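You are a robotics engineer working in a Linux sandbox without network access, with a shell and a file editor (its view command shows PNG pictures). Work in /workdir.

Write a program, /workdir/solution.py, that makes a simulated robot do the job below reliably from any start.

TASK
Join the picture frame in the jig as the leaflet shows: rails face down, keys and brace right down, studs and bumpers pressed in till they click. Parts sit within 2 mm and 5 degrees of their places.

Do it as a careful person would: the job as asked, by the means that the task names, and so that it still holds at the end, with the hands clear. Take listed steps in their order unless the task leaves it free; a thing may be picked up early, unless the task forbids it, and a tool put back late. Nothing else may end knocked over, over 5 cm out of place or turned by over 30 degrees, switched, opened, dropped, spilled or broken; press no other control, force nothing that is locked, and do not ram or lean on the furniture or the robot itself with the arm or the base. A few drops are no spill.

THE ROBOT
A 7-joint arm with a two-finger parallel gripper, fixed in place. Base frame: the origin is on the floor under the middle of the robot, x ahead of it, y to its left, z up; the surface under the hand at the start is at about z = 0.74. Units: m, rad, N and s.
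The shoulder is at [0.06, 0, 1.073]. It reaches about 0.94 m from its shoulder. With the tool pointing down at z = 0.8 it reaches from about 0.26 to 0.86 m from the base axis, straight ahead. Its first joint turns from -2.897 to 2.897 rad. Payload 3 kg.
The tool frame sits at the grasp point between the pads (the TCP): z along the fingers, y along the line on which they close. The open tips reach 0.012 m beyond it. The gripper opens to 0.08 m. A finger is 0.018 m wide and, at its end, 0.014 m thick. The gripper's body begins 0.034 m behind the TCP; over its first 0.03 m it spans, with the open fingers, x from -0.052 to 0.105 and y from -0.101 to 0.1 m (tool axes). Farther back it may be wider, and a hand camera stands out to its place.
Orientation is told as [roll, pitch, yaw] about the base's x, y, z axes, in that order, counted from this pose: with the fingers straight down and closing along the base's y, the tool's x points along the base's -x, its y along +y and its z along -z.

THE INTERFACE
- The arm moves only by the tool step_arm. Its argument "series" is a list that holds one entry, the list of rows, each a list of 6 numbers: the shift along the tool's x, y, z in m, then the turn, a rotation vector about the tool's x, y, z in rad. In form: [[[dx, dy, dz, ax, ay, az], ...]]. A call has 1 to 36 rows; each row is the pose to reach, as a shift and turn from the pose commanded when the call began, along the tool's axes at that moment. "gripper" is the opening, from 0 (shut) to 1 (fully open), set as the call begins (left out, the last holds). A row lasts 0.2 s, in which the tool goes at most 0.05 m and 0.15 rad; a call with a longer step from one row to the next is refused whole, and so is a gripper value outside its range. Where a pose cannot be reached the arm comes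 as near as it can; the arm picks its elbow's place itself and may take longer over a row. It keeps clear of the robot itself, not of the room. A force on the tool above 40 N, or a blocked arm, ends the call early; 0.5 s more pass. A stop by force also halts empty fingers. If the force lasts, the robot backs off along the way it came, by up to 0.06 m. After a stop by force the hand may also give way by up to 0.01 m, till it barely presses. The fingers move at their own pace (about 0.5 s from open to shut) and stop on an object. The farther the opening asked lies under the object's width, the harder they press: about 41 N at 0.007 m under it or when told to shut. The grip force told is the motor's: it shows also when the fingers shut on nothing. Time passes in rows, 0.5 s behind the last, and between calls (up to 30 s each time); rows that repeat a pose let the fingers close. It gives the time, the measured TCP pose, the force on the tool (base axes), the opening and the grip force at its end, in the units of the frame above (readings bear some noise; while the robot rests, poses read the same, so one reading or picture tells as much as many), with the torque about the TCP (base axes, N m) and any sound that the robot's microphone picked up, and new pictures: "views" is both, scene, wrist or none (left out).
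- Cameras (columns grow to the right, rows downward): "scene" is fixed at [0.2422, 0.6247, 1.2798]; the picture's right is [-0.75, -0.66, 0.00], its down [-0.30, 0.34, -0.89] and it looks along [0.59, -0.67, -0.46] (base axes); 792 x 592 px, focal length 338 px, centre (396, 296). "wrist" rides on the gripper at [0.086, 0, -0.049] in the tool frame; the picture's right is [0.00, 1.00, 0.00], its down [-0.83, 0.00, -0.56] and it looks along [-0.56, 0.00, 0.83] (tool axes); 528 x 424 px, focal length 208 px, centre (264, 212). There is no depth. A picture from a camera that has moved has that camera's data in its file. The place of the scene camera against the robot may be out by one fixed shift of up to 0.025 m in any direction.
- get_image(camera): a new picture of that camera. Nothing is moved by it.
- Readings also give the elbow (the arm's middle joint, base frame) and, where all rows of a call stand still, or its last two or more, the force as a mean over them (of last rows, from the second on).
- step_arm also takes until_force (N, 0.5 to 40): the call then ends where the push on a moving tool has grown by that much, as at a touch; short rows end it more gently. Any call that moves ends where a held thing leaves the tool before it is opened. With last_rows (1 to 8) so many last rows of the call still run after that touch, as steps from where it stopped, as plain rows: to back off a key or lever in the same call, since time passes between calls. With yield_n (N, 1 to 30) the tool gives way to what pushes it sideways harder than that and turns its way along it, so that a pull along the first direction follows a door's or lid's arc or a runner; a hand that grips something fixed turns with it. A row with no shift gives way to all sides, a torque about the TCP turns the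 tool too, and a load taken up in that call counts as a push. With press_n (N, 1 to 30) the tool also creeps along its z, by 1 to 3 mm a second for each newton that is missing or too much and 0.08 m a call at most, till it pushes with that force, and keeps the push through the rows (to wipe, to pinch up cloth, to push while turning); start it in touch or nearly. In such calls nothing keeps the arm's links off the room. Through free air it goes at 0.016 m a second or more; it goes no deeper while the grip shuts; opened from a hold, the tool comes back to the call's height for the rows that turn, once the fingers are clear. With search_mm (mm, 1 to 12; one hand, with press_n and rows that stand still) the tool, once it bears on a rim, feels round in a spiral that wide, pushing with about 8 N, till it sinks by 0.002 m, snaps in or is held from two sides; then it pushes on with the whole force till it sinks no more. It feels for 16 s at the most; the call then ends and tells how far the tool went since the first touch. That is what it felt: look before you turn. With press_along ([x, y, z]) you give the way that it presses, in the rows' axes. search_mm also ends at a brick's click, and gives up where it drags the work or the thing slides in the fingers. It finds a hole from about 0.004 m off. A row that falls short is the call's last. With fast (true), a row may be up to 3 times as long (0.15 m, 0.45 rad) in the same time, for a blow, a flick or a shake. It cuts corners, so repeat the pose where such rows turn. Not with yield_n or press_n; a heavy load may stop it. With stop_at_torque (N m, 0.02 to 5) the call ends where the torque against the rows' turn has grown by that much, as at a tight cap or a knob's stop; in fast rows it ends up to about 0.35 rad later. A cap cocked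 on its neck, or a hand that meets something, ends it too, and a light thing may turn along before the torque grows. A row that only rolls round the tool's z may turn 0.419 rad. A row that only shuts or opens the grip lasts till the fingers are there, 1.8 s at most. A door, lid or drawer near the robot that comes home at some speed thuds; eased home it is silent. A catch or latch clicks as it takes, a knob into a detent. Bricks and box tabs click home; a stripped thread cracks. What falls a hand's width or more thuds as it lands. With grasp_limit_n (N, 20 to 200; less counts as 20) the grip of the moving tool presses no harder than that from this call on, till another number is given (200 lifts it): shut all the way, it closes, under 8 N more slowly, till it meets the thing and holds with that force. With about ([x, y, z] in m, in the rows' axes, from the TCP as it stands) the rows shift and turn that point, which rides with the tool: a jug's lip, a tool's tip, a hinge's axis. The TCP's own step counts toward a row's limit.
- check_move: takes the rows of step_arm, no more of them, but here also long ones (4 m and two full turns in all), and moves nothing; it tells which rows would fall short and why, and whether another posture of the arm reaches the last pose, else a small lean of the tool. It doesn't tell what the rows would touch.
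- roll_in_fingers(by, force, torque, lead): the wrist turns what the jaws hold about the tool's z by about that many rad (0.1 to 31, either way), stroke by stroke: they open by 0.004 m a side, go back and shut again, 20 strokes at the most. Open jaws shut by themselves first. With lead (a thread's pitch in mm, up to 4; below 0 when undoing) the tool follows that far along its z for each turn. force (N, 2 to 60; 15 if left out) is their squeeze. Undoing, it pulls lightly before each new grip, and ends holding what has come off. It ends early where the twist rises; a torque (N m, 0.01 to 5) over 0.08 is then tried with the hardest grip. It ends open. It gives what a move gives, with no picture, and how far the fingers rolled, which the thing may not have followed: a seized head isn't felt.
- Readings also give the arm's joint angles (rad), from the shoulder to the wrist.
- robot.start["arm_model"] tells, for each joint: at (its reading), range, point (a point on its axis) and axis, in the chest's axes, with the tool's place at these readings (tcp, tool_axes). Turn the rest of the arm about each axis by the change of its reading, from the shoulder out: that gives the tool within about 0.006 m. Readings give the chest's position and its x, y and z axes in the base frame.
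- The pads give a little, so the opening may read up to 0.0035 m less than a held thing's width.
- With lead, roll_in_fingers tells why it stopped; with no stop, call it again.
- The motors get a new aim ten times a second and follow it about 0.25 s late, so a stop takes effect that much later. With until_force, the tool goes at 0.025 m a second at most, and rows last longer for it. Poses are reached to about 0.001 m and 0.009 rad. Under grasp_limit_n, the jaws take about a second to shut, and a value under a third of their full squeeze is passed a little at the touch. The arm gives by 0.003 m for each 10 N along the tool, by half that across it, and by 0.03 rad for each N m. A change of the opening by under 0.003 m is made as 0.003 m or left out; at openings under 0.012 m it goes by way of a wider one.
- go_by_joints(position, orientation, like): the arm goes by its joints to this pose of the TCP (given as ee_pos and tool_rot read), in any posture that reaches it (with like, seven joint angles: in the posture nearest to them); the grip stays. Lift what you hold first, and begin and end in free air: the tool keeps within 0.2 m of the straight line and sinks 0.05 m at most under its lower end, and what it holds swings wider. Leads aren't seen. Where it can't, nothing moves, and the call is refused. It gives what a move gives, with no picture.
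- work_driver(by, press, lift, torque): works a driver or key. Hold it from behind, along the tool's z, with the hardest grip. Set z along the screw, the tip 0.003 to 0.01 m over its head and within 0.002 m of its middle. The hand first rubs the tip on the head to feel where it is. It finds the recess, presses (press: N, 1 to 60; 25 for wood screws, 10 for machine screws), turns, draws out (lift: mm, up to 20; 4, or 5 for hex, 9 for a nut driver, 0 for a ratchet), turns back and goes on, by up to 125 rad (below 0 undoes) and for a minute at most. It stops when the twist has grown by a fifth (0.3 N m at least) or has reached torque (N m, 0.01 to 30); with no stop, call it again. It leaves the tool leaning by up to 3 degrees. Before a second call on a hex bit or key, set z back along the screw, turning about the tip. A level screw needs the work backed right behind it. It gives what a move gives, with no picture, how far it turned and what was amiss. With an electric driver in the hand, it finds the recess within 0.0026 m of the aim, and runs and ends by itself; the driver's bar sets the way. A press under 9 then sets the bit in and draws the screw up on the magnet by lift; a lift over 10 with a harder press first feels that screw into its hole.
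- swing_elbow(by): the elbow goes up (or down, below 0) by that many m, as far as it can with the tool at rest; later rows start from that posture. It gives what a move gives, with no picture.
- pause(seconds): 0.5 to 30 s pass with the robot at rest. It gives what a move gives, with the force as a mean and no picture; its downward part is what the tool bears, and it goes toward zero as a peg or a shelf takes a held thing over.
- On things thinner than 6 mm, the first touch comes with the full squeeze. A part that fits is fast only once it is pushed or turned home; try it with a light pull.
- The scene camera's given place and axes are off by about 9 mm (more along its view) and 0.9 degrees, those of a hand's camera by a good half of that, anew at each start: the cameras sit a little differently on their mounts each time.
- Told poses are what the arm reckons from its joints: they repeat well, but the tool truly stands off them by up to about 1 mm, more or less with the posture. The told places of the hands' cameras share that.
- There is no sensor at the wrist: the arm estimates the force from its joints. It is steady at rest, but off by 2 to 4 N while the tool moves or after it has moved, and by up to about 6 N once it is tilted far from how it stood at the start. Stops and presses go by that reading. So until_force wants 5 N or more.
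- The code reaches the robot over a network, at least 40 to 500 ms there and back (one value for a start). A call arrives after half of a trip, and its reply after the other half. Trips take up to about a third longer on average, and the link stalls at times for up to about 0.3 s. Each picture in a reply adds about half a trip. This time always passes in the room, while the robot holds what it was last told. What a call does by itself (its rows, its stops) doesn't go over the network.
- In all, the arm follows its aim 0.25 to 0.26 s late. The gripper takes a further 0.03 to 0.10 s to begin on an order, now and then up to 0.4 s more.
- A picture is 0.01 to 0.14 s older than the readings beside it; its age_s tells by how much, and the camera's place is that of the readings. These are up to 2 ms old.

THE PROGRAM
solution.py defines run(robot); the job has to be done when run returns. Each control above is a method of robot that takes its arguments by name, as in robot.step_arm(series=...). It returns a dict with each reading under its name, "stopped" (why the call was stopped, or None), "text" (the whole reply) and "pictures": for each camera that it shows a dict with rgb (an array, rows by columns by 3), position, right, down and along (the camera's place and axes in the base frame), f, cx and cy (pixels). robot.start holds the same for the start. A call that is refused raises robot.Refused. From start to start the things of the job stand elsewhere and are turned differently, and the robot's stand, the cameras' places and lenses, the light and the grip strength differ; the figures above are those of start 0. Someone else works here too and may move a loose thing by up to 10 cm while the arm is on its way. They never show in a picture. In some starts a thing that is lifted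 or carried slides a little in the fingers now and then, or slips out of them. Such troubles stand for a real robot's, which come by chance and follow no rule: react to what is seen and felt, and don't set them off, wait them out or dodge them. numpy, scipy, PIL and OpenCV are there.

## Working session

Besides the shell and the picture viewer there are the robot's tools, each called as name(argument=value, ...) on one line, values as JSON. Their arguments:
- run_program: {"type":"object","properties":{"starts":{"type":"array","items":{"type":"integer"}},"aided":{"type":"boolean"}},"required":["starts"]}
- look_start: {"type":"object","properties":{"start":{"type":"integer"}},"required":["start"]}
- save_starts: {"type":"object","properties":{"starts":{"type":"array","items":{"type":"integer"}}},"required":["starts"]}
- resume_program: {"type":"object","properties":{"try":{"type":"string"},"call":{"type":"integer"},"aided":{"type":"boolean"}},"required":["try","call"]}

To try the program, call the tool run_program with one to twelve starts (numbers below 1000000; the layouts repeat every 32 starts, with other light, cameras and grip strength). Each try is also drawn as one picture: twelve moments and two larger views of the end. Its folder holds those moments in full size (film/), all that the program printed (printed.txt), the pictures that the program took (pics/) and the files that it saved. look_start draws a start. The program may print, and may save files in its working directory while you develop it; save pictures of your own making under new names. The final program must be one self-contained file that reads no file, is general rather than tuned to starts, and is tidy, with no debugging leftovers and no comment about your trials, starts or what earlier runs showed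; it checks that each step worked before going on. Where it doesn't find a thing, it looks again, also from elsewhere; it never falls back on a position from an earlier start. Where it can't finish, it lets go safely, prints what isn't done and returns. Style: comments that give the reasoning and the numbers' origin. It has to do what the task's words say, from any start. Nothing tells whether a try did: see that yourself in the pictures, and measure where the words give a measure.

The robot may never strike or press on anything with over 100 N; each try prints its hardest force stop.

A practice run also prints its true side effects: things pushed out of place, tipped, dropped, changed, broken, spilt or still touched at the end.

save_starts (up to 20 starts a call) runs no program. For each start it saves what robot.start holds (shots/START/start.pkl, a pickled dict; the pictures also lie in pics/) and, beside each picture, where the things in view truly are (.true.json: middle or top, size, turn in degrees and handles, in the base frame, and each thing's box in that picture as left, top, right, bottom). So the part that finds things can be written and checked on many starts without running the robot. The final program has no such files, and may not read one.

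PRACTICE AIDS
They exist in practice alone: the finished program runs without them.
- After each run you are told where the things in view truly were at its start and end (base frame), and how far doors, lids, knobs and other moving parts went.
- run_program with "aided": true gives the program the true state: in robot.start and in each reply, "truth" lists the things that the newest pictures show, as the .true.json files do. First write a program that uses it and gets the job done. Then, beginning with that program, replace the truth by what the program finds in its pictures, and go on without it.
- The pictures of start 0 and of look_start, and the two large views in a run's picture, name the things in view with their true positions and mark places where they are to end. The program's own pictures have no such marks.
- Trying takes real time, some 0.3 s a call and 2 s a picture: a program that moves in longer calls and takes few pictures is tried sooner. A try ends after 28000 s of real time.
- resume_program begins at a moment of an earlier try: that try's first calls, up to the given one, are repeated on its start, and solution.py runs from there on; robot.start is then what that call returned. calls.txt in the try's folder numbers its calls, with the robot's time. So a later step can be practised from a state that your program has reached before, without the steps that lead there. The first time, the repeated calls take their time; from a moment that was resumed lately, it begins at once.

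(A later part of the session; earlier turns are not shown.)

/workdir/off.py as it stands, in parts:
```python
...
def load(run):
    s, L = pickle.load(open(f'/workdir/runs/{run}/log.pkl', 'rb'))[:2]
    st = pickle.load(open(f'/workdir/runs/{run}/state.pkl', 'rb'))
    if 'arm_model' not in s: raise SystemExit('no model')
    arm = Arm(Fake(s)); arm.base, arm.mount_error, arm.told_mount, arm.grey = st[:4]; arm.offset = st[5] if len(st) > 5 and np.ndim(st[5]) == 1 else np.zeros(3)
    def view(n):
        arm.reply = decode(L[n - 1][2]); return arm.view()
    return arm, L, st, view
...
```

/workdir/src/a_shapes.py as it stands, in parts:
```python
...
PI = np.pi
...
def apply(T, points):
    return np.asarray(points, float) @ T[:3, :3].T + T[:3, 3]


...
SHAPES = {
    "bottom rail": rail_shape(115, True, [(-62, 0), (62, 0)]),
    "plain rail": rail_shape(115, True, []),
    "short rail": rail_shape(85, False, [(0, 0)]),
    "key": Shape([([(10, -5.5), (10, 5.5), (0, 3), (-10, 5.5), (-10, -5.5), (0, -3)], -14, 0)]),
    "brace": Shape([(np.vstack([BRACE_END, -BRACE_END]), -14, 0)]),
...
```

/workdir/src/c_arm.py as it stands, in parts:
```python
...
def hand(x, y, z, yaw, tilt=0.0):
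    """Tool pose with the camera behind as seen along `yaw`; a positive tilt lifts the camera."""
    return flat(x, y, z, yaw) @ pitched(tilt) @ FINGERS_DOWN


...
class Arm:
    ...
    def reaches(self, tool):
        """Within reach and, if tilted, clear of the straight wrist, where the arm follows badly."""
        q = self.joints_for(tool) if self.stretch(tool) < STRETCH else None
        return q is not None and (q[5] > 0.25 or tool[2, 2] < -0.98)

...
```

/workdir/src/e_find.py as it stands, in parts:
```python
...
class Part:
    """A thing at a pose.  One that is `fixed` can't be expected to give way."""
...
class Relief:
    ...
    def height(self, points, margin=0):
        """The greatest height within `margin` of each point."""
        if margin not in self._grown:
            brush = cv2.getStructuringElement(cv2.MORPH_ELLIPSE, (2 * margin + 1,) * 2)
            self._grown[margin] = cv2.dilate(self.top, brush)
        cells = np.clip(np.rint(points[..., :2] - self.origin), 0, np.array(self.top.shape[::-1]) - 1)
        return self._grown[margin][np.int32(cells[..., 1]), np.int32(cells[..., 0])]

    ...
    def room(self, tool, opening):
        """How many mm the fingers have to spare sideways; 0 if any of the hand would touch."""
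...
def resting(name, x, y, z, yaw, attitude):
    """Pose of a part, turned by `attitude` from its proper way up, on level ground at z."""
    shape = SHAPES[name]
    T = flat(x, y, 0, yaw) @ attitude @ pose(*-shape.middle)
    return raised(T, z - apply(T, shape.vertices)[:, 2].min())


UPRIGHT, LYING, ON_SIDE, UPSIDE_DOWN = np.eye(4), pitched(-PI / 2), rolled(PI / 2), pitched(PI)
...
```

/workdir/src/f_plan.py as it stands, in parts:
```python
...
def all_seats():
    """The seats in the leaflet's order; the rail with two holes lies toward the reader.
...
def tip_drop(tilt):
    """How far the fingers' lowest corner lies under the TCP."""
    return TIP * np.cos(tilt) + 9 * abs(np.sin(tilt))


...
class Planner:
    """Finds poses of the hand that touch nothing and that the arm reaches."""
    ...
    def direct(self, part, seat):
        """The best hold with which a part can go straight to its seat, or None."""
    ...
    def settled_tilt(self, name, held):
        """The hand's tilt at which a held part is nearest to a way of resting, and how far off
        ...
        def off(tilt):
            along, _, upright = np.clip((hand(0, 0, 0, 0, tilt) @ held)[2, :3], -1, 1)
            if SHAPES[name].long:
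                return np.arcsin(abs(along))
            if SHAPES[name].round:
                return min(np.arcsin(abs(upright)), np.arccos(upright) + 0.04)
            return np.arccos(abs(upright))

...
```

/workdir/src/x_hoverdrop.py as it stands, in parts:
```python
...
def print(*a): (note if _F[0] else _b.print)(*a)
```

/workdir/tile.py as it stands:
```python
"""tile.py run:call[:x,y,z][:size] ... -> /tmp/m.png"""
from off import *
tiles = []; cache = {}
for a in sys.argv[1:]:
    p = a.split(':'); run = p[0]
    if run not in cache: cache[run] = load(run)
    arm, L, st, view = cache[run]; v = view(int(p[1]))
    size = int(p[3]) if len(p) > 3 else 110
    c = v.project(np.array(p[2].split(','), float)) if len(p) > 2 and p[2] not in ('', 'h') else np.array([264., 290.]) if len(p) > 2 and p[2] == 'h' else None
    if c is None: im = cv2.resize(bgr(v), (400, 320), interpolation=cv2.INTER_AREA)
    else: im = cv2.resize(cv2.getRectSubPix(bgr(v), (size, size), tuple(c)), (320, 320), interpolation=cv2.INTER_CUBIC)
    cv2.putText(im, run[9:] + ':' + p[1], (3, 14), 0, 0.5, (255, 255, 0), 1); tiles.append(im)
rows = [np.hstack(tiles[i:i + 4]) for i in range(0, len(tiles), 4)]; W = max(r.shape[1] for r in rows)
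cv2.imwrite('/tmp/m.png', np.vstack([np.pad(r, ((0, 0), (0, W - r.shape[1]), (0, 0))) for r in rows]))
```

run_program(starts=[202,206,207,208,209,210], aided=true)

```text
start 202: the program ran to its end; ended at 657 s after 331 calls; force stops 1, the hardest at 40 N; side effects: none; picture: runs/051_start202/film.png
truly, at the start (base frame, m): bottom rail middle [0.675, 0.321, 0.759], turned 0.0 degrees; plain rail middle [0.675, 0.246, 0.759], turned 0.0 degrees; short rail middle [0.715, 0.171, 0.759], turned 0.0 degrees; short rail middle [0.725, -0.274, 0.759], turned 0.0 degrees; dovetail key middle [0.56, -0.465, 0.768], turned -90.0 degrees; dovetail key middle [0.61, -0.465, 0.768], turned -90.0 degrees; dovetail key middle [0.66, -0.465, 0.768], turned -90.0 degrees; dovetail key middle [0.71, -0.465, 0.768], turned -90.0 degrees; pine brace middle [0.763, -0.414, 0.756], turned -179.0 degrees; hanging stud middle [0.519, -0.321, 0.757], turned 48.0 degrees; rubber bumper middle [0.565, 0.185, 0.764], turned -90.0 degrees; hanging stud middle [0.569, -0.391, 0.757], turned -101.0 degrees; rubber bumper middle [0.485, 0.153, 0.75], turned 135.0 degrees
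truly, at the end (base frame, m): bottom rail middle [0.586, -0.079, 0.771], turned -90.0 degrees; plain rail middle [0.724, -0.08, 0.771], turned 90.0 degrees; short rail middle [0.655, 0.02, 0.771], turned -180.0 degrees; short rail middle [0.655, -0.179, 0.771], turned 0.0 degrees; dovetail key middle [0.586, 0.02, 0.775], turned -135.0 degrees; dovetail key middle [0.586, -0.179, 0.775], turned -47.0 degrees; dovetail key middle [0.724, 0.02, 0.775], turned -44.0 degrees; dovetail key middle [0.724, -0.179, 0.775], turned 46.0 degrees; pine brace middle [0.657, -0.079, 0.789], turned 91.0 degrees; hanging stud middle [0.519, -0.321, 0.757], turned 48.0 degrees; rubber bumper middle [0.565, 0.185, 0.764], turned -90.0 degrees; hanging stud middle [0.569, -0.391, 0.757], turned -101.0 degrees; rubber bumper middle [0.485, 0.153, 0.75], turned 135.0 degrees; corner jig middle [0.655, -0.08, 0.759], turned -90.0 degrees; green work board middle [0.675, -0.08, 0.751], turned -90.0 degrees; joining leaflet middle [0.948, -0.078, 0.873], turned -89.0 degrees

start 206: the program ran to its end; ended at 661 s after 328 calls; force stops 0; side effects: none; picture: runs/051_start206/film.png
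truly, at the start (base frame, m): bottom rail middle [0.621, 0.291, 0.759], turned -165.0 degrees; plain rail middle [0.625, 0.196, 0.759], turned 0.0 degrees; short rail middle [0.665, 0.121, 0.759], turned 0.0 degrees; short rail middle [0.675, -0.324, 0.759], turned 0.0 degrees; dovetail key middle [0.51, -0.515, 0.768], turned -90.0 degrees; dovetail key middle [0.56, -0.515, 0.768], turned -90.0 degrees; dovetail key middle [0.61, -0.515, 0.768], turned -90.0 degrees; dovetail key middle [0.66, -0.515, 0.768], turned -90.0 degrees; pine brace middle [0.714, -0.425, 0.756], turned 77.0 degrees; hanging stud middle [0.482, -0.338, 0.757], turned 157.0 degrees; rubber bumper middle [0.416, 0.126, 0.75], turned -25.0 degrees; hanging stud middle [0.442, -0.436, 0.748], turned -83.0 degrees; rubber bumper middle [0.421, 0.047, 0.75], turned 27.0 degrees; corner jig middle [0.605, -0.13, 0.759], turned -90.0 degrees; green work board middle [0.625, -0.13, 0.751], turned -90.0 degrees; joining leaflet middle [0.895, -0.13, 0.873], turned -90.0 degrees
truly, at the end (base frame, m): bottom rail middle [0.536, -0.131, 0.771], turned -90.0 degrees; plain rail middle [0.674, -0.13, 0.771], turned 90.0 degrees; short rail middle [0.605, -0.031, 0.771], turned 180.0 degrees; short rail middle [0.605, -0.229, 0.771], turned 0.0 degrees; dovetail key middle [0.536, -0.031, 0.775], turned -134.0 degrees; dovetail key middle [0.536, -0.23, 0.775], turned -44.0 degrees; dovetail key middle [0.673, -0.031, 0.775], turned -45.0 degrees; dovetail key middle [0.674, -0.229, 0.775], turned -135.0 degrees; pine brace middle [0.605, -0.131, 0.775], turned 90.0 degrees; hanging stud middle [0.605, -0.029, 0.786], turned 68.0 degrees; rubber bumper middle [0.533, -0.193, 0.784], turned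 -56.0 degrees; hanging stud middle [0.605, -0.232, 0.786], turned -111.0 degrees; rubber bumper middle [0.533, -0.069, 0.784], turned 12.0 degrees; corner jig middle [0.605, -0.13, 0.759], turned -90.0 degrees; green work board middle [0.625, -0.13, 0.751], turned -90.0 degrees; joining leaflet middle [0.895, -0.13, 0.873], turned -90.0 degrees

start 207: the program ran to its end; ended at 938 s after 374 calls; force stops 0; side effects: none; picture: runs/051_start207/film.png
truly, at the start (base frame, m): bottom rail middle [0.68, 0.391, 0.759], turned 170.0 degrees; plain rail middle [0.675, 0.296, 0.759], turned 0.0 degrees; short rail middle [0.714, 0.227, 0.759], turned -170.0 degrees; short rail middle [0.725, -0.224, 0.759], turned 0.0 degrees; dovetail key middle [0.56, -0.415, 0.768], turned -90.0 degrees; dovetail key middle [0.61, -0.415, 0.768], turned -90.0 degrees; dovetail key middle [0.66, -0.415, 0.768], turned -90.0 degrees; dovetail key middle [0.71, -0.415, 0.768], turned -90.0 degrees; pine brace middle [0.823, -0.309, 0.756], turned 133.0 degrees; hanging stud middle [0.565, -0.24, 0.766], turned -90.0 degrees; rubber bumper middle [0.523, 0.186, 0.759], turned 31.0 degrees; hanging stud middle [0.542, -0.316, 0.757], turned -173.0 degrees; rubber bumper middle [0.573, 0.128, 0.759], turned -168.0 degrees; corner jig middle [0.655, -0.03, 0.759], turned -90.0 degrees; green work board middle [0.675, -0.03, 0.751], turned -90.0 degrees
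truly, at the end (base frame, m): bottom rail middle [0.587, -0.03, 0.771], turned -90.0 degrees; plain rail middle [0.725, -0.029, 0.771], turned 90.0 degrees; short rail middle [0.655, 0.069, 0.771], turned -180.0 degrees; short rail middle [0.656, -0.129, 0.771], turned 0.0 degrees; dovetail key middle [0.587, -0.129, 0.775], turned -44.0 degrees; dovetail key middle [0.587, 0.069, 0.775], turned -133.0 degrees; dovetail key middle [0.724, 0.07, 0.775], turned -45.0 degrees; dovetail key middle [0.725, -0.129, 0.775], turned -135.0 degrees; pine brace middle [0.656, -0.03, 0.775], turned -90.0 degrees; hanging stud middle [0.655, 0.072, 0.786], turned -45.0 degrees; rubber bumper middle [0.584, -0.092, 0.784], turned 31.0 degrees; hanging stud middle [0.656, -0.132, 0.786], turned -50.0 degrees; rubber bumper middle [0.584, 0.032, 0.784], turned 133.0 degrees; corner jig middle [0.655, -0.03, 0.759], turned -90.0 degrees; green work board middle [0.675, -0.03, 0.751], turned -90.0 degrees; joining leaflet middle [0.945, -0.03, 0.873], turned -90.0 degrees

start 208: the program ran to its end; ended at 851 s after 391 calls; force stops 0; side effects: none; picture: runs/051_start208/film.png
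truly, at the start (base frame, m): bottom rail middle [0.215, 0.81, 0.759], turned 45.0 degrees; plain rail middle [0.268, 0.757, 0.759], turned 45.0 degrees; short rail middle [0.349, 0.733, 0.759], turned 45.0 degrees; short rail middle [0.671, 0.425, 0.759], turned 45.0 degrees; dovetail key middle [0.689, 0.173, 0.768], turned -45.0 degrees; dovetail key middle [0.725, 0.209, 0.768], turned -45.0 degrees; dovetail key middle [0.76, 0.244, 0.768], turned -45.0 degrees; dovetail key middle [0.795, 0.279, 0.768], turned -45.0 degrees; pine brace middle [0.735, 0.361, 0.756], turned -45.0 degrees; hanging stud middle [0.548, 0.247, 0.757], turned 66.0 degrees; rubber bumper middle [0.194, 0.569, 0.75], turned -113.0 degrees; hanging stud middle [0.646, 0.156, 0.757], turned 176.0 degrees; rubber bumper middle [0.277, 0.502, 0.75], turned 39.0 degrees
truly, at the end (base frame, m): bottom rail middle [0.436, 0.464, 0.771], turned -45.0 degrees; plain rail middle [0.533, 0.562, 0.771], turned 135.0 degrees; short rail middle [0.415, 0.583, 0.771], turned -135.0 degrees; short rail middle [0.554, 0.443, 0.771], turned 45.0 degrees; dovetail key middle [0.366, 0.535, 0.775], turned -91.0 degrees; dovetail key middle [0.506, 0.394, 0.775], turned 1.0 degrees; dovetail key middle [0.464, 0.632, 0.775], turned 0.0 degrees; dovetail key middle [0.603, 0.492, 0.775], turned -91.0 degrees; pine brace middle [0.484, 0.513, 0.775], turned -45.0 degrees; hanging stud middle [0.413, 0.585, 0.786], turned 132.0 degrees; rubber bumper middle [0.478, 0.419, 0.784], turned 129.0 degrees; hanging stud middle [0.556, 0.441, 0.786], turned -36.0 degrees; rubber bumper middle [0.39, 0.507, 0.784], turned 24.0 degrees; corner jig middle [0.485, 0.513, 0.759], turned -45.0 degrees; green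 work board middle [0.499, 0.527, 0.751], turned -45.0 degrees; joining leaflet middle [0.689, 0.718, 0.873], turned -45.0 degrees

start 209: the program ran to its end; ended at 1028 s after 402 calls; force stops 0; side effects: none; picture: runs/051_start209/film.png
truly, at the start (base frame, m): bottom rail middle [0.18, 0.846, 0.759], turned 45.0 degrees; plain rail middle [0.233, 0.793, 0.759], turned 45.0 degrees; short rail middle [0.314, 0.768, 0.759], turned 45.0 degrees; short rail middle [0.636, 0.46, 0.759], turned 45.0 degrees; dovetail key middle [0.654, 0.209, 0.768], turned -45.0 degrees; dovetail key middle [0.689, 0.244, 0.768], turned -45.0 degrees; dovetail key middle [0.725, 0.279, 0.768], turned -45.0 degrees; dovetail key middle [0.76, 0.315, 0.768], turned -45.0 degrees; pine brace middle [0.732, 0.424, 0.756], turned -57.0 degrees; hanging stud middle [0.516, 0.306, 0.757], turned -111.0 degrees; rubber bumper middle [0.195, 0.636, 0.759], turned 16.0 degrees; hanging stud middle [0.596, 0.318, 0.757], turned -21.0 degrees; rubber bumper middle [0.231, 0.601, 0.759], turned 144.0 degrees
truly, at the end (base frame, m): bottom rail middle [0.4, 0.5, 0.771], turned -45.0 degrees; plain rail middle [0.498, 0.597, 0.771], turned 135.0 degrees; short rail middle [0.379, 0.619, 0.771], turned -135.0 degrees; short rail middle [0.519, 0.478, 0.771], turned 45.0 degrees; dovetail key middle [0.33, 0.57, 0.775], turned -90.0 degrees; dovetail key middle [0.429, 0.667, 0.775], turned 0.0 degrees; dovetail key middle [0.568, 0.527, 0.775], turned -91.0 degrees; hanging stud middle [0.4, 0.603, 0.773], turned -51.0 degrees; rubber bumper middle [0.195, 0.636, 0.759], turned 16.0 degrees; rubber bumper middle [0.231, 0.601, 0.759], turned 144.0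 degrees; corner jig middle [0.449, 0.548, 0.759], turned -45.0 degrees; green work board middle [0.463, 0.562, 0.751], turned -45.0 degrees; joining leaflet middle [0.654, 0.753, 0.873], turned -45.0 degrees

start 210: the program ran to its end; ended at 802 s after 397 calls; force stops 0; side effects: none; picture: runs/051_start210/film.png
truly, at the start (base frame, m): bottom rail middle [0.693, 0.273, 0.759], turned -9.0 degrees; plain rail middle [0.675, 0.196, 0.759], turned 0.0 degrees; short rail middle [0.715, 0.121, 0.759], turned 0.0 degrees; short rail middle [0.725, -0.324, 0.759], turned 0.0 degrees; dovetail key middle [0.56, -0.515, 0.768], turned -90.0 degrees; dovetail key middle [0.61, -0.515, 0.768], turned -90.0 degrees; dovetail key middle [0.66, -0.515, 0.768], turned -90.0 degrees; dovetail key middle [0.71, -0.515, 0.768], turned -90.0 degrees; pine brace middle [0.725, -0.415, 0.756], turned -90.0 degrees; hanging stud middle [0.489, -0.29, 0.748], turned 152.0 degrees; rubber bumper middle [0.482, 0.08, 0.75], turned 72.0 degrees; hanging stud middle [0.585, -0.423, 0.757], turned 42.0 degrees; rubber bumper middle [0.569, 0.055, 0.759], turned -120.0 degrees; corner jig middle [0.655, -0.13, 0.759], turned -90.0 degrees
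truly, at the end (base frame, m): bottom rail middle [0.586, -0.13, 0.771], turned -90.0 degrees; plain rail middle [0.725, -0.13, 0.771], turned 90.0 degrees; short rail middle [0.655, -0.031, 0.771], turned -180.0 degrees; short rail middle [0.655, -0.229, 0.771], turned 0.0 degrees; dovetail key middle [0.586, -0.23, 0.775], turned -44.0 degrees; dovetail key middle [0.586, -0.031, 0.775], turned -135.0 degrees; dovetail key middle [0.724, -0.031, 0.775], turned -45.0 degrees; dovetail key middle [0.724, -0.229, 0.775], turned 45.0 degrees; pine brace middle [0.655, -0.13, 0.775], turned -90.0 degrees; hanging stud middle [0.655, -0.028, 0.786], turned -1.0 degrees; rubber bumper middle [0.583, -0.192, 0.784], turned 42.0 degrees; hanging stud middle [0.655, -0.232, 0.786], turned 168.0 degrees; rubber bumper middle [0.583, -0.068, 0.784], turned -15.0 degrees; corner jig middle [0.655, -0.13, 0.759], turned -90.0 degrees; green work board middle [0.675, -0.13, 0.751], turned -90.0 degrees; joining leaflet middle [0.945, -0.13, 0.873], turned -90.0 degrees
```

```bash
cd /workdir && for s in 202 206 207 208 209 210; do echo "== $s $(grep DROPPED runs/051_start$s/notes.txt | awk '{print $3 $4}' | tr '\n' ' ') mishaps $(grep -c MISHAP runs/051_start$s/notes.txt)"; done; awk '/DROPPED brace/{f=1} f' runs/051_start202/notes.txt | grep -v "  fit \|  jig\|  rail\|checkpoint\|Trying\|  run " | cut -c1-150 | head -70
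```

```text
== 202 key0 brace3 brace10 brace3  mishaps 15
== 206 key0 key10 key0 bumper0  mishaps 5
== 207 key10  mishaps 3
== 208 key10 stud3 bumper3 bumper3  mishaps 5
== 209 stud3  mishaps 1
== 210 key0 key10 stud0 stud3 bumper10  mishaps 7
#198 DROPPED brace 3 [ 3.12 29.45 63.7 ]
#200 MISHAP the part slipped out of the fingers 
#201 SEATED brace [-0.49  1.29 -0.  ] [0.   0.   0.09] 0.45
#203 touch 15.70
#204 SEATED brace [-0.92  1.88 -0.  ] [0.   0.   0.06] 0.43
#204 MISHAP the brace does not sit right 
#206 found brace [-5.64 -9.14 30.55] 91.43 up -0.11 0.64 True
#208 hold brace indirect [-0.  -7.  16.5] yaw 7.61 tilt 11.01 open 28.00 cost 0.83
#209 relocate brace [-5.64 -9.14 30.55] -> brace [-1.92 -0.87 34.12] 89.95 up 0.992 0.52
#209 hold brace direct [0.  0.  5.5] yaw 7.37 tilt 7.27 open 36.00 cost 0.83
#210 relocate brace [-1.92 -0.87 34.12] -> brace [ 0.08 -0.94 38.62] 89.83 up 0.927 0.55
#210 hold brace direct [0.  0.  5.5] yaw 7.73 tilt 0.66 open 36.00 cost 1.36
#214 grip 13.30 22.00 32.50 [-0.25 -0.75 -2.03  0.   -0.   -0.  ]
#216 MISHAP the fingers missed the brace 
#219 SEATED bottom rail [-0.66 -0.26  0.02] [ 0.   -0.    0.01] 0.84
#219 SEATED plain rail [0.12 0.23 0.03] [-0.    0.    0.08] 0.89
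#219 SEATED short rail [ 0.32 -0.47  0.01] [-0.    0.    0.04] 0.96
#219 SEATED short rail [-0.31 -0.31 -0.01] [-0.    0.    0.13] 0.92
#219 SEATED key [0. 0. 0.] 1.00
#219 SEATED key [0. 0. 0.] 1.00
#219 SEATED key [0. 0. 0.] 0.98
#219 SEATED key [0. 0. 0.] 1.00
#221 hold brace direct [0.  0.  5.5] yaw 7.73 tilt 0.66 open 36.00 cost 1.36
#222 relocate brace [ 0.08 -0.94 38.62] -> brace [-0.27 -0.01 37.53] 89.99 up 0.926 0.58
#222 hold brace direct [ 0.  -0.   5.5] yaw 8.05 tilt 0.18 open 36.00 cost 2.02
#223 relocate brace [-0.27 -0.01 37.53] -> brace [-0.39 -0.1  37.84] 89.77 up 0.938 0.52
#223 hold brace direct [0.  0.  5.5] yaw 7.84 tilt 0.05 open 36.00 cost 1.36
#227 grip 13.30 22.00 33.30 [-0.35 -0.21 -0.23  0.    0.   -0.  ]
#229 MISHAP the fingers missed the brace 
#232 hold brace direct [0.  0.  5.5] yaw 7.84 tilt 0.05 open 36.00 cost 1.36
#233 relocate brace [-0.39 -0.1  37.84] -> brace [ 0.93 -0.61 33.25] 90.44 up 0.993 0.65
#233 hold brace direct [-0.   0.   5.5] yaw 8.40 tilt 6.72 open 36.00 cost 0.82
#234 relocate brace [ 0.93 -0.61 33.25] -> brace [ 1.39  0.06 34.44] 90.42 up 0.994 0.58
#234 hold brace direct [0.  0.  5.5] yaw 7.81 tilt -3.93 open 36.00 cost 0.82
#238 grip 13.30 22.00 33.20 [-0.37  0.03 -0.32 -0.   -0.    0.  ]
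#240 MISHAP the fingers missed the brace 
#242 hold brace direct [0.  0.  5.5] yaw 7.81 tilt -3.93 open 36.00 cost 0.82
#243 relocate brace [ 1.39  0.06 34.44] -> brace [-1.13 -0.1  39.73] 89.77 up 1.000 0.71
#243 hold brace direct [0.  0.  5.5] yaw 7.37 tilt 0.02 open 36.00 cost 0.83
#244 relocate brace [-1.13 -0.1  39.73] -> brace [-1.16 -0.27 39.24] 89.71 up 1.000 0.55
#244 hold brace direct [0.  0.  5.5] yaw 7.31 tilt 0.04 open 36.00 cost 0.83
#248 grip 13.30 22.00 33.20 [-0.41 -0.37 -0.16 -0.   -0.    0.  ]
#250 MISHAP the fingers missed the brace 
#252 hold brace direct [0.  0.  5.5] yaw 7.31 tilt 0.04 open 36.00 cost 0.83
#253 relocate brace [-1.16 -0.27 39.24] -> brace [-0.4  -1.31 31.86] 90.90 up 0.997 0.48
#253 hold brace direct [ 0.  -0.   5.5] yaw 8.64 tilt 4.63 open 36.00 cost 0.82
#254 relocate brace [-0.4  -1.31 31.86] -> brace [-0.34  0.89 35.62] 89.51 up 0.996 0.43
#254 hold brace direct [-0.   0.   5.5] yaw 7.48 tilt -4.37 open 36.00 cost 0.83
#258 grip 13.30 22.00 32.60 [-1.02 -0.01 -0.05 -0.   -0.01  0.  ]
#260 MISHAP the fingers missed the brace 
#262 SEATED bottom rail [-0.76  0.22  0.04] [ 0.   -0.    0.32] 0.92
#262 SEATED plain rail [0.36 0.26 0.02] [-0.    0.    0.07] 0.88
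#262 SEATED short rail [ 0.44 -0.56  0.01] [-0.    0.   -0.03] 1.00
#262 SEATED short rail [0.02 0.06 0.01] [-0.    0.   -0.12] 0.91
#262 SEATED key [0. 0. 0.] 1.00
#262 SEATED key [0. 0. 0.] 1.00
#262 SEATED key [0. 0. 0.] 0.96
#262 SEATED key [0. 0. 0.] 0.94
#264 hold brace direct [-0.   0.   5.5] yaw 7.48 tilt -4.37 open 36.00 cost 0.83
#265 relocate brace [-0.34  0.89 35.62] -> brace [ 4.22 -0.93 35.94] 87.21 up 0.988 0.38
#265 MISHAP the brace is not where it was 
#267 found brace [-0.92 -9.34 33.21] 90.51 up -0.07 0.62 True
#269 hold brace indirect [-20.   -7.   16.5] yaw 7.85 tilt 10.65 open 28.00 cost 1.32
#270 relocate brace [-0.92 -9.34 33.21] -> brace [-0.32 -0.12 35.38] 90.25 up -0.041 0.78
#270 hold brace indirect [ 0.  -7.  16.5] yaw 7.59 tilt 8.91 open 28.00 cost 0.83
#271 relocate brace [-0.32 -0.12 35.38] -> brace [-0.05 -0.2  40.11] 89.88 up -0.027 0.81
#271 hold brace indirect [ 0.  -7.  16.5] yaw 7.56 tilt 2.07 open 28.00 cost 0.83
#275 grip 12.90 14.00 33.10 [-0.16 -0.02 -0.02 -0.    0.    0.01]
#276 lay down brace True [199.91  29.91  27.93] 159.17 0.00
#285 relocate brace [200.  30.  11.] -> brace [199.52  30.4   11.38] -134.64 up 0.001 0.78
```

```bash
cd /workdir && awk '/DROPPED stud/{f=1} f' runs/051_start209/notes.txt | grep -v "  fit \|  jig\|  rail\|checkpoint\|Trying\|  run \|SEATED [bpsk][olhre][taoay]" | cut -c1-150 | head -70
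```

```text
#210 DROPPED stud 3 [-112.39   -0.99   66.32]
#212 MISHAP the part slipped out of the fingers 
#213 SEATED stud [ 3.71  3.02 -0.01] [ 0.   -0.01 -0.  ] -0.25
#215 found stud [-73.53   1.42  24.2 ] 0.00 up 1.00 0.66 True
#215 hold stud direct [0. 0. 3.] yaw 74.30 tilt 0.00 open 29.60 cost 1.48
#216 relocate stud [-73.53   1.42  24.2 ] -> stud [-72.74   2.12  24.08] -0.00 up 1.000 0.91
#216 hold stud direct [-0.  0.  3.] yaw 74.38 tilt 0.00 open 29.60 cost 0.95
#217 relocate stud [-72.74   2.12  24.08] -> stud [-72.76   2.08  25.11] -180.00 up -1.000 0.56
#217 hold stud indirect [ 6.71 -0.01 15.03] yaw 74.51 tilt -29.79 open 29.61 cost 3.56
#218 relocate stud [-72.76   2.08  25.11] -> stud [-72.73   2.05  25.08] -180.00 up -1.000 0.52
#218 hold stud indirect [ 6.7  -0.01 15.03] yaw 74.51 tilt -29.79 open 29.61 cost 3.56
#222 grip 14.80 15.61 37.60 [ 0.19  0.11  0.06 -0.   -0.    0.  ]
#223 lay down stud False [-70.95   1.94  29.01] 74.39 -29.92
#229 hold stud indirect [ 6.7   0.01 15.03] yaw 74.51 tilt -29.79 open 29.61 cost 3.56
#230 relocate stud [-72.73   1.93  25.08] -> stud [-72.84   1.76  24.1 ] -0.00 up 1.000 0.93
#230 hold stud direct [-0.  0.  3.] yaw 74.37 tilt 0.00 open 29.60 cost 0.95
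#231 relocate stud [-72.84   1.76  24.1 ] -> stud [-72.89   1.92  24.83] -180.00 up -1.000 0.60
#231 hold stud indirect [ 6.71 -0.   15.03] yaw 74.50 tilt -29.79 open 29.60 cost 3.56
#232 relocate stud [-72.89   1.92  24.83] -> stud [-72.88   1.91  24.89] -180.00 up -1.000 0.53
#232 hold stud indirect [ 6.7  -0.   15.03] yaw 74.50 tilt -29.79 open 29.60 cost 3.56
#236 grip 14.80 15.60 38.30 [ 0.22 -0.03 -0.19 -0.    0.    0.  ]
#237 lay down stud False [-70.95   1.94  29.01] 74.53 -29.63
#245 hold stud indirect [ 6.69  0.03 15.01] yaw 74.50 tilt -29.79 open 29.66 cost 3.56
#246 relocate stud [-72.88   1.92  24.89] -> stud [-72.69   1.47  24.09] -0.00 up 1.000 0.92
#246 hold stud direct [ 0. -0.  3.] yaw 74.37 tilt 0.00 open 29.60 cost 0.95
#247 relocate stud [-72.69   1.47  24.09] -> stud [-72.71   1.54  24.96] -180.00 up -1.000 0.58
#247 hold stud indirect [ 6.71 -0.   15.03] yaw 74.50 tilt -29.79 open 29.61 cost 3.56
#248 relocate stud [-72.71   1.54  24.96] -> stud [-72.7    1.54  25.02] -180.00 up -1.000 0.54
#248 hold stud indirect [ 6.7  -0.   15.03] yaw 74.50 tilt -29.79 open 29.61 cost 3.56
#252 grip 14.80 15.61 38.50 [-0.   -0.32  0.21 -0.   -0.    0.  ]
#253 lay down stud False [-71.17   1.87  28.91] 74.54 -29.80
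#259 hold stud indirect [ 6.7   0.01 15.03] yaw 74.51 tilt -29.79 open 29.62 cost 3.56
#260 relocate stud [-72.7    1.86  25.02] -> stud [-72.65   2.04  24.08] -0.00 up 1.000 0.93
#260 hold stud direct [-0.  0.  3.] yaw 74.39 tilt 0.00 open 29.60 cost 0.95
#261 relocate stud [-72.65   2.04  24.08] -> stud [-72.65   1.92  25.05] -180.00 up -1.000 0.57
#261 hold stud indirect [ 6.71 -0.   15.03] yaw 74.51 tilt -29.79 open 29.60 cost 3.56
#262 relocate stud [-72.65   1.92  25.05] -> stud [-72.57   1.95  25.18] -180.00 up -1.000 0.52
#262 hold stud indirect [ 6.69 -0.   15.03] yaw 74.52 tilt -29.79 open 29.61 cost 3.57
#266 grip 14.80 15.61 38.00 [ 0.35 -0.26  0.65 -0.   -0.01 -0.01]
#267 lay down stud False [-70.95   2.22  28.51] 74.91 -30.20
#273 hold stud indirect [ 6.69 -0.02 15.03] yaw 74.53 tilt -29.79 open 29.64 cost 3.57
#274 relocate stud [-72.58   2.21  25.18] -> stud [-72.68   2.92  24.08] 0.00 up 1.000 0.92
#274 hold stud direct [-0.  0.  3.] yaw 74.40 tilt 0.00 open 29.60 cost 0.95
#275 relocate stud [-72.68   2.92  24.08] -> stud [-72.84   2.86  24.99] -180.00 up -1.000 0.57
#275 hold stud indirect [ 6.71 -0.   15.03] yaw 74.52 tilt -29.79 open 29.60 cost 3.56
#276 relocate stud [-72.84   2.86  24.99] -> stud [-72.73   2.9   25.06] -180.00 up -1.000 0.52
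#276 hold stud indirect [ 6.71 -0.   15.03] yaw 74.53 tilt -29.79 open 29.61 cost 3.56
#280 grip 14.80 15.61 37.70 [-0.06 -0.24 -0.51 -0.    0.   -0.  ]
#281 lay down stud False [-70.88   3.14  29.61] 74.71 -29.52
#287 hold stud indirect [ 6.71 -0.   15.03] yaw 74.54 tilt -29.79 open 29.61 cost 3.56
#288 relocate stud [-72.73   3.13  25.06] -> stud [-73.2    3.16  24.09] 0.00 up 1.000 0.95
#288 hold stud direct [0. 0. 3.] yaw 74.37 tilt 0.00 open 29.60 cost 0.95
#289 relocate stud [-73.2    3.16  24.09] -> stud [-73.24   3.3   25.2 ] -180.00 up -1.000 0.59
#289 hold stud indirect [ 6.72  0.   15.03] yaw 74.50 tilt -29.79 open 29.60 cost 5.56
#290 relocate stud [-73.24   3.3   25.2 ] -> stud [-73.29   3.29  25.12] 180.00 up -1.000 0.51
#290 hold stud indirect [ 6.7   0.   15.03] yaw 74.49 tilt -29.79 open 29.60 cost 5.56
#294 grip 14.80 15.60 37.80 [ 0.25  0.08  0.18 -0.   -0.    0.01]
#295 lay down stud False [-71.52   3.21  28.91] 74.25 -29.80
#303 hold stud indirect [ 6.69  0.03 15.02] yaw 74.49 tilt -29.79 open 29.66 cost 5.56
#304 relocate stud [-73.29   3.21  25.12] -> stud [-72.84   2.9   24.06] 0.00 up 1.000 0.88
#304 hold stud direct [-0. -0.  3.] yaw 74.39 tilt 0.00 open 29.60 cost 0.95
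#305 relocate stud [-72.84   2.9   24.06] -> stud [-72.9    3.13  25.05] -180.00 up -1.000 0.54
#305 hold stud indirect [ 6.71 -0.01 15.03] yaw 74.52 tilt -29.79 open 29.61 cost 3.56
#306 relocate stud [-72.9    3.13  25.05] -> stud [-72.92   3.18  24.82] -180.00 up -1.000 0.48
#306 hold stud indirect [ 6.7  -0.01 15.03] yaw 74.52 tilt -29.79 open 29.62 cost 3.56
#310 grip 14.80 15.62 37.70 [ 0.02 -0.1   0.08 -0.    0.    0.  ]
#311 lay down stud False [-71.31   3.28  28.81] 74.45 -29.57
#317 hold stud indirect [ 6.71  0.   15.03] yaw 74.52 tilt -29.79 open 29.61 cost 3.56
#318 relocate stud [-72.92   3.27  24.82] -> stud [-72.56   3.58  24.07] -0.00 up 1.000 0.92
#318 hold stud direct [-0.  0.  3.] yaw 74.43 tilt 0.00 open 29.60 cost 0.95
```

```bash
cd /workdir && python3 tile.py 051_start202:209 051_start202:210 051_start209:216:-73,2,24:80 051_start209:217:-73,2,24:80; grep -n "def rest_stop" -A62 src/f_plan.py; grep -n "def indirect" -A32 src/f_plan.py; python3 - <<'EOF'
exec(open('/workdir/off.py').read())
arm, L, st, view = load('051_start209')
print([ (t['name'], t['centre'], t['tilt']) for t in L[215][2]['truth'] if 'stud' in t['name']])
EOF
```

```text
231:    def rest_stop(self, name, held, width, seat, near):
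232-        """A pose of the tool for laying a held part on free board, from where it can go on."""
233-        tilt, shape = self.settled_tilt(name, held)[0], SHAPES[name]
234-        # Beside the jig, or else on the table in front of the board.
235-        spots = [(side * x, y) for side in (-1, 1) for x in (200, 250, 300, 350) for y in (-20, 30, 80)]
236-        spots += [(x, -230) for x in (-250, -150, 0, 150, 250)]
237-        spots.sort(key=lambda spot: np.hypot(*(spot - near)) + 300 * (spot[1] < -99))
238-        # What has failed a few times would fail again, so then other spots and headings come first.
239-        change = seat.tries // 4
240-        for x, y in np.roll(spots, -change, 0):
241-            ground = self.relief.height(np.array([x, y]))
242-            if ground > 0 or self.relief.height(np.array([x, y]), 28) > ground:
243-                continue
244-            for yaw in sorted(np.arange(8) * PI / 4, key=lambda a: abs(wrap(a - (1 + change) * PI / 2))):
245-                tool = hand(0, 0, 0, yaw, tilt)
246-                points = apply(tool @ held, shape.vertices)
247-                z = ground + max(0.3 - points[:, 2].min(), 1.5 + tip_drop(tilt))
248-                tool[:3, 3] = *((x, y) - apply(tool @ held, shape.middle)[:2]), z
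249-                T = tool @ held
250-                if shape.round and T[2, 2] < 0.9:
251-                    laid = resting(name, x, y, ground, np.arctan2(-T[1, 2], -T[0, 2]), LYING)
252-                elif shape.long and abs(T[2, 1]) > 0.7:
253-                    laid = resting(name, x, y, ground, heading(T), rolled(np.sign(T[2, 1]) * PI / 2))
254-                else:
255-                    laid = resting(name, x, y, ground, heading(T), UPRIGHT)
256-                under, part = self.relief.height(apply(laid, shape.points), 5), Part(name, laid)
257-                if (np.all(under == ground) and self.relief.room(tool, width + 14) >= 3
258-                        and self.arm.reaches(tool) and (self.topple(part) or self.direct(part, seat))):
259-                    return tool, laid
260-        return None
261-
262-    def indirect(self, part):
263-        """The best hold for first laying a part down elsewhere or another way up, or None."""
264-        holds = self.picks(part)
265-        for hold in holds:
266-            hold.cost += 6 * self.settled_tilt(part.name, hold.held)[1]
267-        for hold in sorted(holds, key=lambda hold: hold.cost):
268-            if self.arm.reaches(hold.tool):
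269-                return hold
270-        return None
271-
272-    def draws(self, tool, path):
273-        """Whether the shut fingers can follow a path of shifts."""
274-        free = all(self.relief.room(pose(*shift) @ tool, 0) for shift in (0 * UP, *path))
275-        return free and self.arm.reaches(tool)
276-
277-    def topple(self, part):
278-        """How to tip a bar that lies on its side onto its face, given as by `drag`, or None."""
279-        shape, T = part.shape, part.pose
280-        if not shape.long or abs(T[2, 1]) < 0.7:
281-            return None
282-        points = apply(T, shape.points)
283-        top = points[np.abs(shape.points[:, 0]) < 45]
284-        top = top[top[:, 2] > top[:, 2].max() - 1.5]
285-        for side in (-1, 1) if part.name == "brace" else (-1,):
286-            way = side * np.r_[T[:2, 2], 0] / np.hypot(*T[:2, 2])
287-            path = np.arange(5, 51, 5)[:, None] * way
288-            swept = points + path[:, None]
289-            if np.any(self.relief.height(swept) > swept[..., 2] + 3) or near_leaflet(swept[-1], 0):
290-                continue
291-            # Pressed in its middle it would only slide, so the tips bear on its last 4.5 mm only.
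292-            spot = part.middle + way * np.max((top - part.middle) @ way + 4.5)
293-            for turn in (0, PI):
262:    def indirect(self, part):
263-        """The best hold for first laying a part down elsewhere or another way up, or None."""
264-        holds = self.picks(part)
265-        for hold in holds:
266-            hold.cost += 6 * self.settled_tilt(part.name, hold.held)[1]
267-        for hold in sorted(holds, key=lambda hold: hold.cost):
268-            if self.arm.reaches(hold.tool):
269-                return hold
270-        return None
271-
272-    def draws(self, tool, path):
273-        """Whether the shut fingers can follow a path of shifts."""
274-        free = all(self.relief.room(pose(*shift) @ tool, 0) for shift in (0 * UP, *path))
275-        return free and self.arm.reaches(tool)
276-
277-    def topple(self, part):
278-        """How to tip a bar that lies on its side onto its face, given as by `drag`, or None."""
279-        shape, T = part.shape, part.pose
280-        if not shape.long or abs(T[2, 1]) < 0.7:
281-            return None
282-        points = apply(T, shape.points)
283-        top = points[np.abs(shape.points[:, 0]) < 45]
284-        top = top[top[:, 2] > top[:, 2].max() - 1.5]
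285-        for side in (-1, 1) if part.name == "brace" else (-1,):
286-            way = side * np.r_[T[:2, 2], 0] / np.hypot(*T[:2, 2])
287-            path = np.arange(5, 51, 5)[:, None] * way
288-            swept = points + path[:, None]
289-            if np.any(self.relief.height(swept) > swept[..., 2] + 3) or near_leaflet(swept[-1], 0):
290-                continue
291-            # Pressed in its middle it would only slide, so the tips bear on its last 4.5 mm only.
292-            spot = part.middle + way * np.max((top - part.middle) @ way + 4.5)
293-            for turn in (0, PI):
294-                tool = hand(*spot[:2], top[:, 2].max() + TIP, np.arctan2(way[1], way[0]) + turn)
[('hanging stud', [0.399, 0.601, 0.773], 180), ('hanging stud', [0.596, 0.318, 0.757], 90)]
```

View /tmp/m.png

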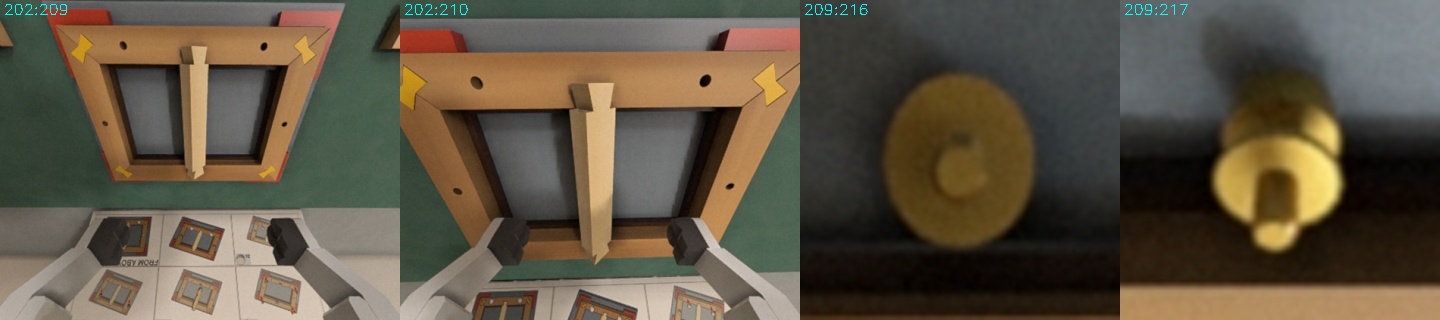

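```bash
cd /workdir && grep -n "def settled_tilt" -B1 -A26 src/f_plan.py; grep -n "def direct" -A22 src/f_plan.py; cat > t_rest.py <<'EOF'
exec(open('off.py').read())
arm, L, st, view = load('051_start209')
ck = pickle.load(open('runs/051_start209/ck.pkl','rb'))
d = pickle.loads(ck[223] if 223 in ck else ck[222])
print(sorted(ck)[10:20])
vars(arm).update(d['arm']); view(218)
seats=all_seats()
things=[Part('jig', d['jig'], fixed=True)]+[Part(s.name,T,fixed=True) for s,T in zip(seats,d['seats']) if T is not None]+[Part(*p) for p in d['loose']]
pl=Planner(arm,things); held=d['load'][1]; name='stud'; seat=seats[9]; shape=SHAPES[name]
tilt,c=pl.settled_tilt(name,held); print('tilt',np.degrees(tilt),c)
for x,y in [(-200,30),(200,30),(-250,80),(0,-230)]:
    ground=pl.relief.height(np.array([x,y]))
    for yaw in np.arange(8)*PI/4:
        tool=hand(0,0,0,yaw,tilt); points=apply(tool@held,shape.vertices)
        z=ground+max(0.3-points[:,2].min(),1.5+tip_drop(tilt))
        tool[:3,3]=*((x,y)-apply(tool@held,shape.middle)[:2]),z
        T=tool@held
        laid=resting(name,x,y,ground,np.arctan2(-T[1,2],-T[0,2]),LYING); part=Part(name,laid)
        print((x,y),round(np.degrees(yaw)),'up',round(T[2,2],2),'z',round(z,1),'room',pl.relief.room(tool,14.8+14),'reach',arm.reaches(tool),'direct',pl.direct(part,seat) is not None)
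EOF
python3 t_rest.py
```

```text
215-
216:    def settled_tilt(self, name, held):
217-        """The hand's tilt at which a held part is nearest to a way of resting, and how far off
218-        that is: flat, or for studs and bumpers lying or on their pins."""
219-        def off(tilt):
220-            along, _, upright = np.clip((hand(0, 0, 0, 0, tilt) @ held)[2, :3], -1, 1)
221-            if SHAPES[name].long:
222-                return np.arcsin(abs(along))
223-            if SHAPES[name].round:
224-                return min(np.arcsin(abs(upright)), np.arccos(upright) + 0.04)
225-            return np.arccos(abs(upright))
226-
227-        # Near the ground the camera allows 30 degrees one way, and the body 50 the other.
228-        tilt = min(np.arange(-26, 44) * 0.02, key=lambda tilt: off(tilt) + 0.1 * abs(tilt))
229-        return tilt, off(tilt)
230-
231-    def rest_stop(self, name, held, width, seat, near):
232-        """A pose of the tool for laying a held part on free board, from where it can go on."""
233-        tilt, shape = self.settled_tilt(name, held)[0], SHAPES[name]
234-        # Beside the jig, or else on the table in front of the board.
235-        spots = [(side * x, y) for side in (-1, 1) for x in (200, 250, 300, 350) for y in (-20, 30, 80)]
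236-        spots += [(x, -230) for x in (-250, -150, 0, 150, 250)]
237-        spots.sort(key=lambda spot: np.hypot(*(spot - near)) + 300 * (spot[1] < -99))
238-        # What has failed a few times would fail again, so then other spots and headings come first.
239-        change = seat.tries // 4
240-        for x, y in np.roll(spots, -change, 0):
241-            ground = self.relief.height(np.array([x, y]))
242-            if ground > 0 or self.relief.height(np.array([x, y]), 28) > ground:
205:    def direct(self, part, seat):
206-        """The best hold with which a part can go straight to its seat, or None."""
207-        best, least = None, np.inf
208-        for hold in self.picks(part):
209-            if hold.cost > least:
210-                break
211-            way = hold.sure and self.delivery(part.name, hold.held, hold.width, seat.entry)
212-            if way and hold.cost + way[0] < least and self.arm.reaches(hold.tool):
213-                best, least = hold, hold.cost + way[0]
214-        return best
215-
216-    def settled_tilt(self, name, held):
217-        """The hand's tilt at which a held part is nearest to a way of resting, and how far off
218-        that is: flat, or for studs and bumpers lying or on their pins."""
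219-        def off(tilt):
220-            along, _, upright = np.clip((hand(0, 0, 0, 0, tilt) @ held)[2, :3], -1, 1)
221-            if SHAPES[name].long:
222-                return np.arcsin(abs(along))
223-            if SHAPES[name].round:
224-                return min(np.arcsin(abs(upright)), np.arccos(upright) + 0.04)
225-            return np.arccos(abs(upright))
226-
227-        # Near the ground the camera allows 30 degrees one way, and the body 50 the other.
[212, 223, 237, 253, 267, 281, 295, 311, 325, 339]
tilt 49.2743703812508 0.18991185998722132
(-200, 30) 0 up -0.19 z 16.1 room 0 reach True direct False
(-200, 30) 45 up -0.19 z 16.1 room 0 reach False direct False
(-200, 30) 90 up -0.19 z 16.1 room 0 reach False direct False
(-200, 30) 135 up -0.19 z 16.1 room 5 reach False direct False
(-200, 30) 180 up -0.19 z 16.1 room 0 reach False direct False
(-200, 30) 225 up -0.19 z 16.1 room 0 reach True direct False
(-200, 30) 270 up -0.19 z 16.1 room 0 reach True direct False
(-200, 30) 315 up -0.19 z 16.1 room 0 reach False direct False
(200, 30) 0 up -0.19 z 16.1 room 0 reach True direct False
(200, 30) 45 up -0.19 z 16.1 room 5 reach False direct False
(200, 30) 90 up -0.19 z 16.1 room 0 reach False direct False
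(200, 30) 135 up -0.19 z 16.1 room 0 reach False direct False
(200, 30) 180 up -0.19 z 16.1 room 0 reach True direct True
(200, 30) 225 up -0.19 z 16.1 room 0 reach True direct False
(200, 30) 270 up -0.19 z 16.1 room 0 reach False direct False
(200, 30) 315 up -0.19 z 16.1 room 0 reach True direct False
(-250, 80) 0 up -0.19 z 16.1 room 5 reach True direct False
(-250, 80) 45 up -0.19 z 16.1 room 0 reach False direct False
(-250, 80) 90 up -0.19 z 16.1 room 0 reach False direct True
(-250, 80) 135 up -0.19 z 16.1 room 5 reach False direct True
(-250, 80) 180 up -0.19 z 16.1 room 5 reach False direct False
(-250, 80) 225 up -0.19 z 16.1 room 5 reach False direct False
(-250, 80) 270 up -0.19 z 16.1 room 5 reach True direct False
(-250, 80) 315 up -0.19 z 16.1 room 0 reach False direct False
(0, -230) 0 up -0.19 z 7.1 room 0 reach True direct False
(0, -230) 45 up -0.19 z 7.1 room 0 reach True direct False
(0, -230) 90 up -0.19 z 7.1 room 0 reach True direct False
(0, -230) 135 up -0.19 z 7.1 room 0 reach True direct True
(0, -230) 180 up -0.19 z 7.1 room 0 reach True direct True
(0, -230) 225 up -0.19 z 7.1 room 5 reach True direct False
(0, -230) 270 up -0.19 z 7.1 room 5 reach False direct False
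(0, -230) 315 up -0.19 z 7.1 room 5 reach False direct False
```

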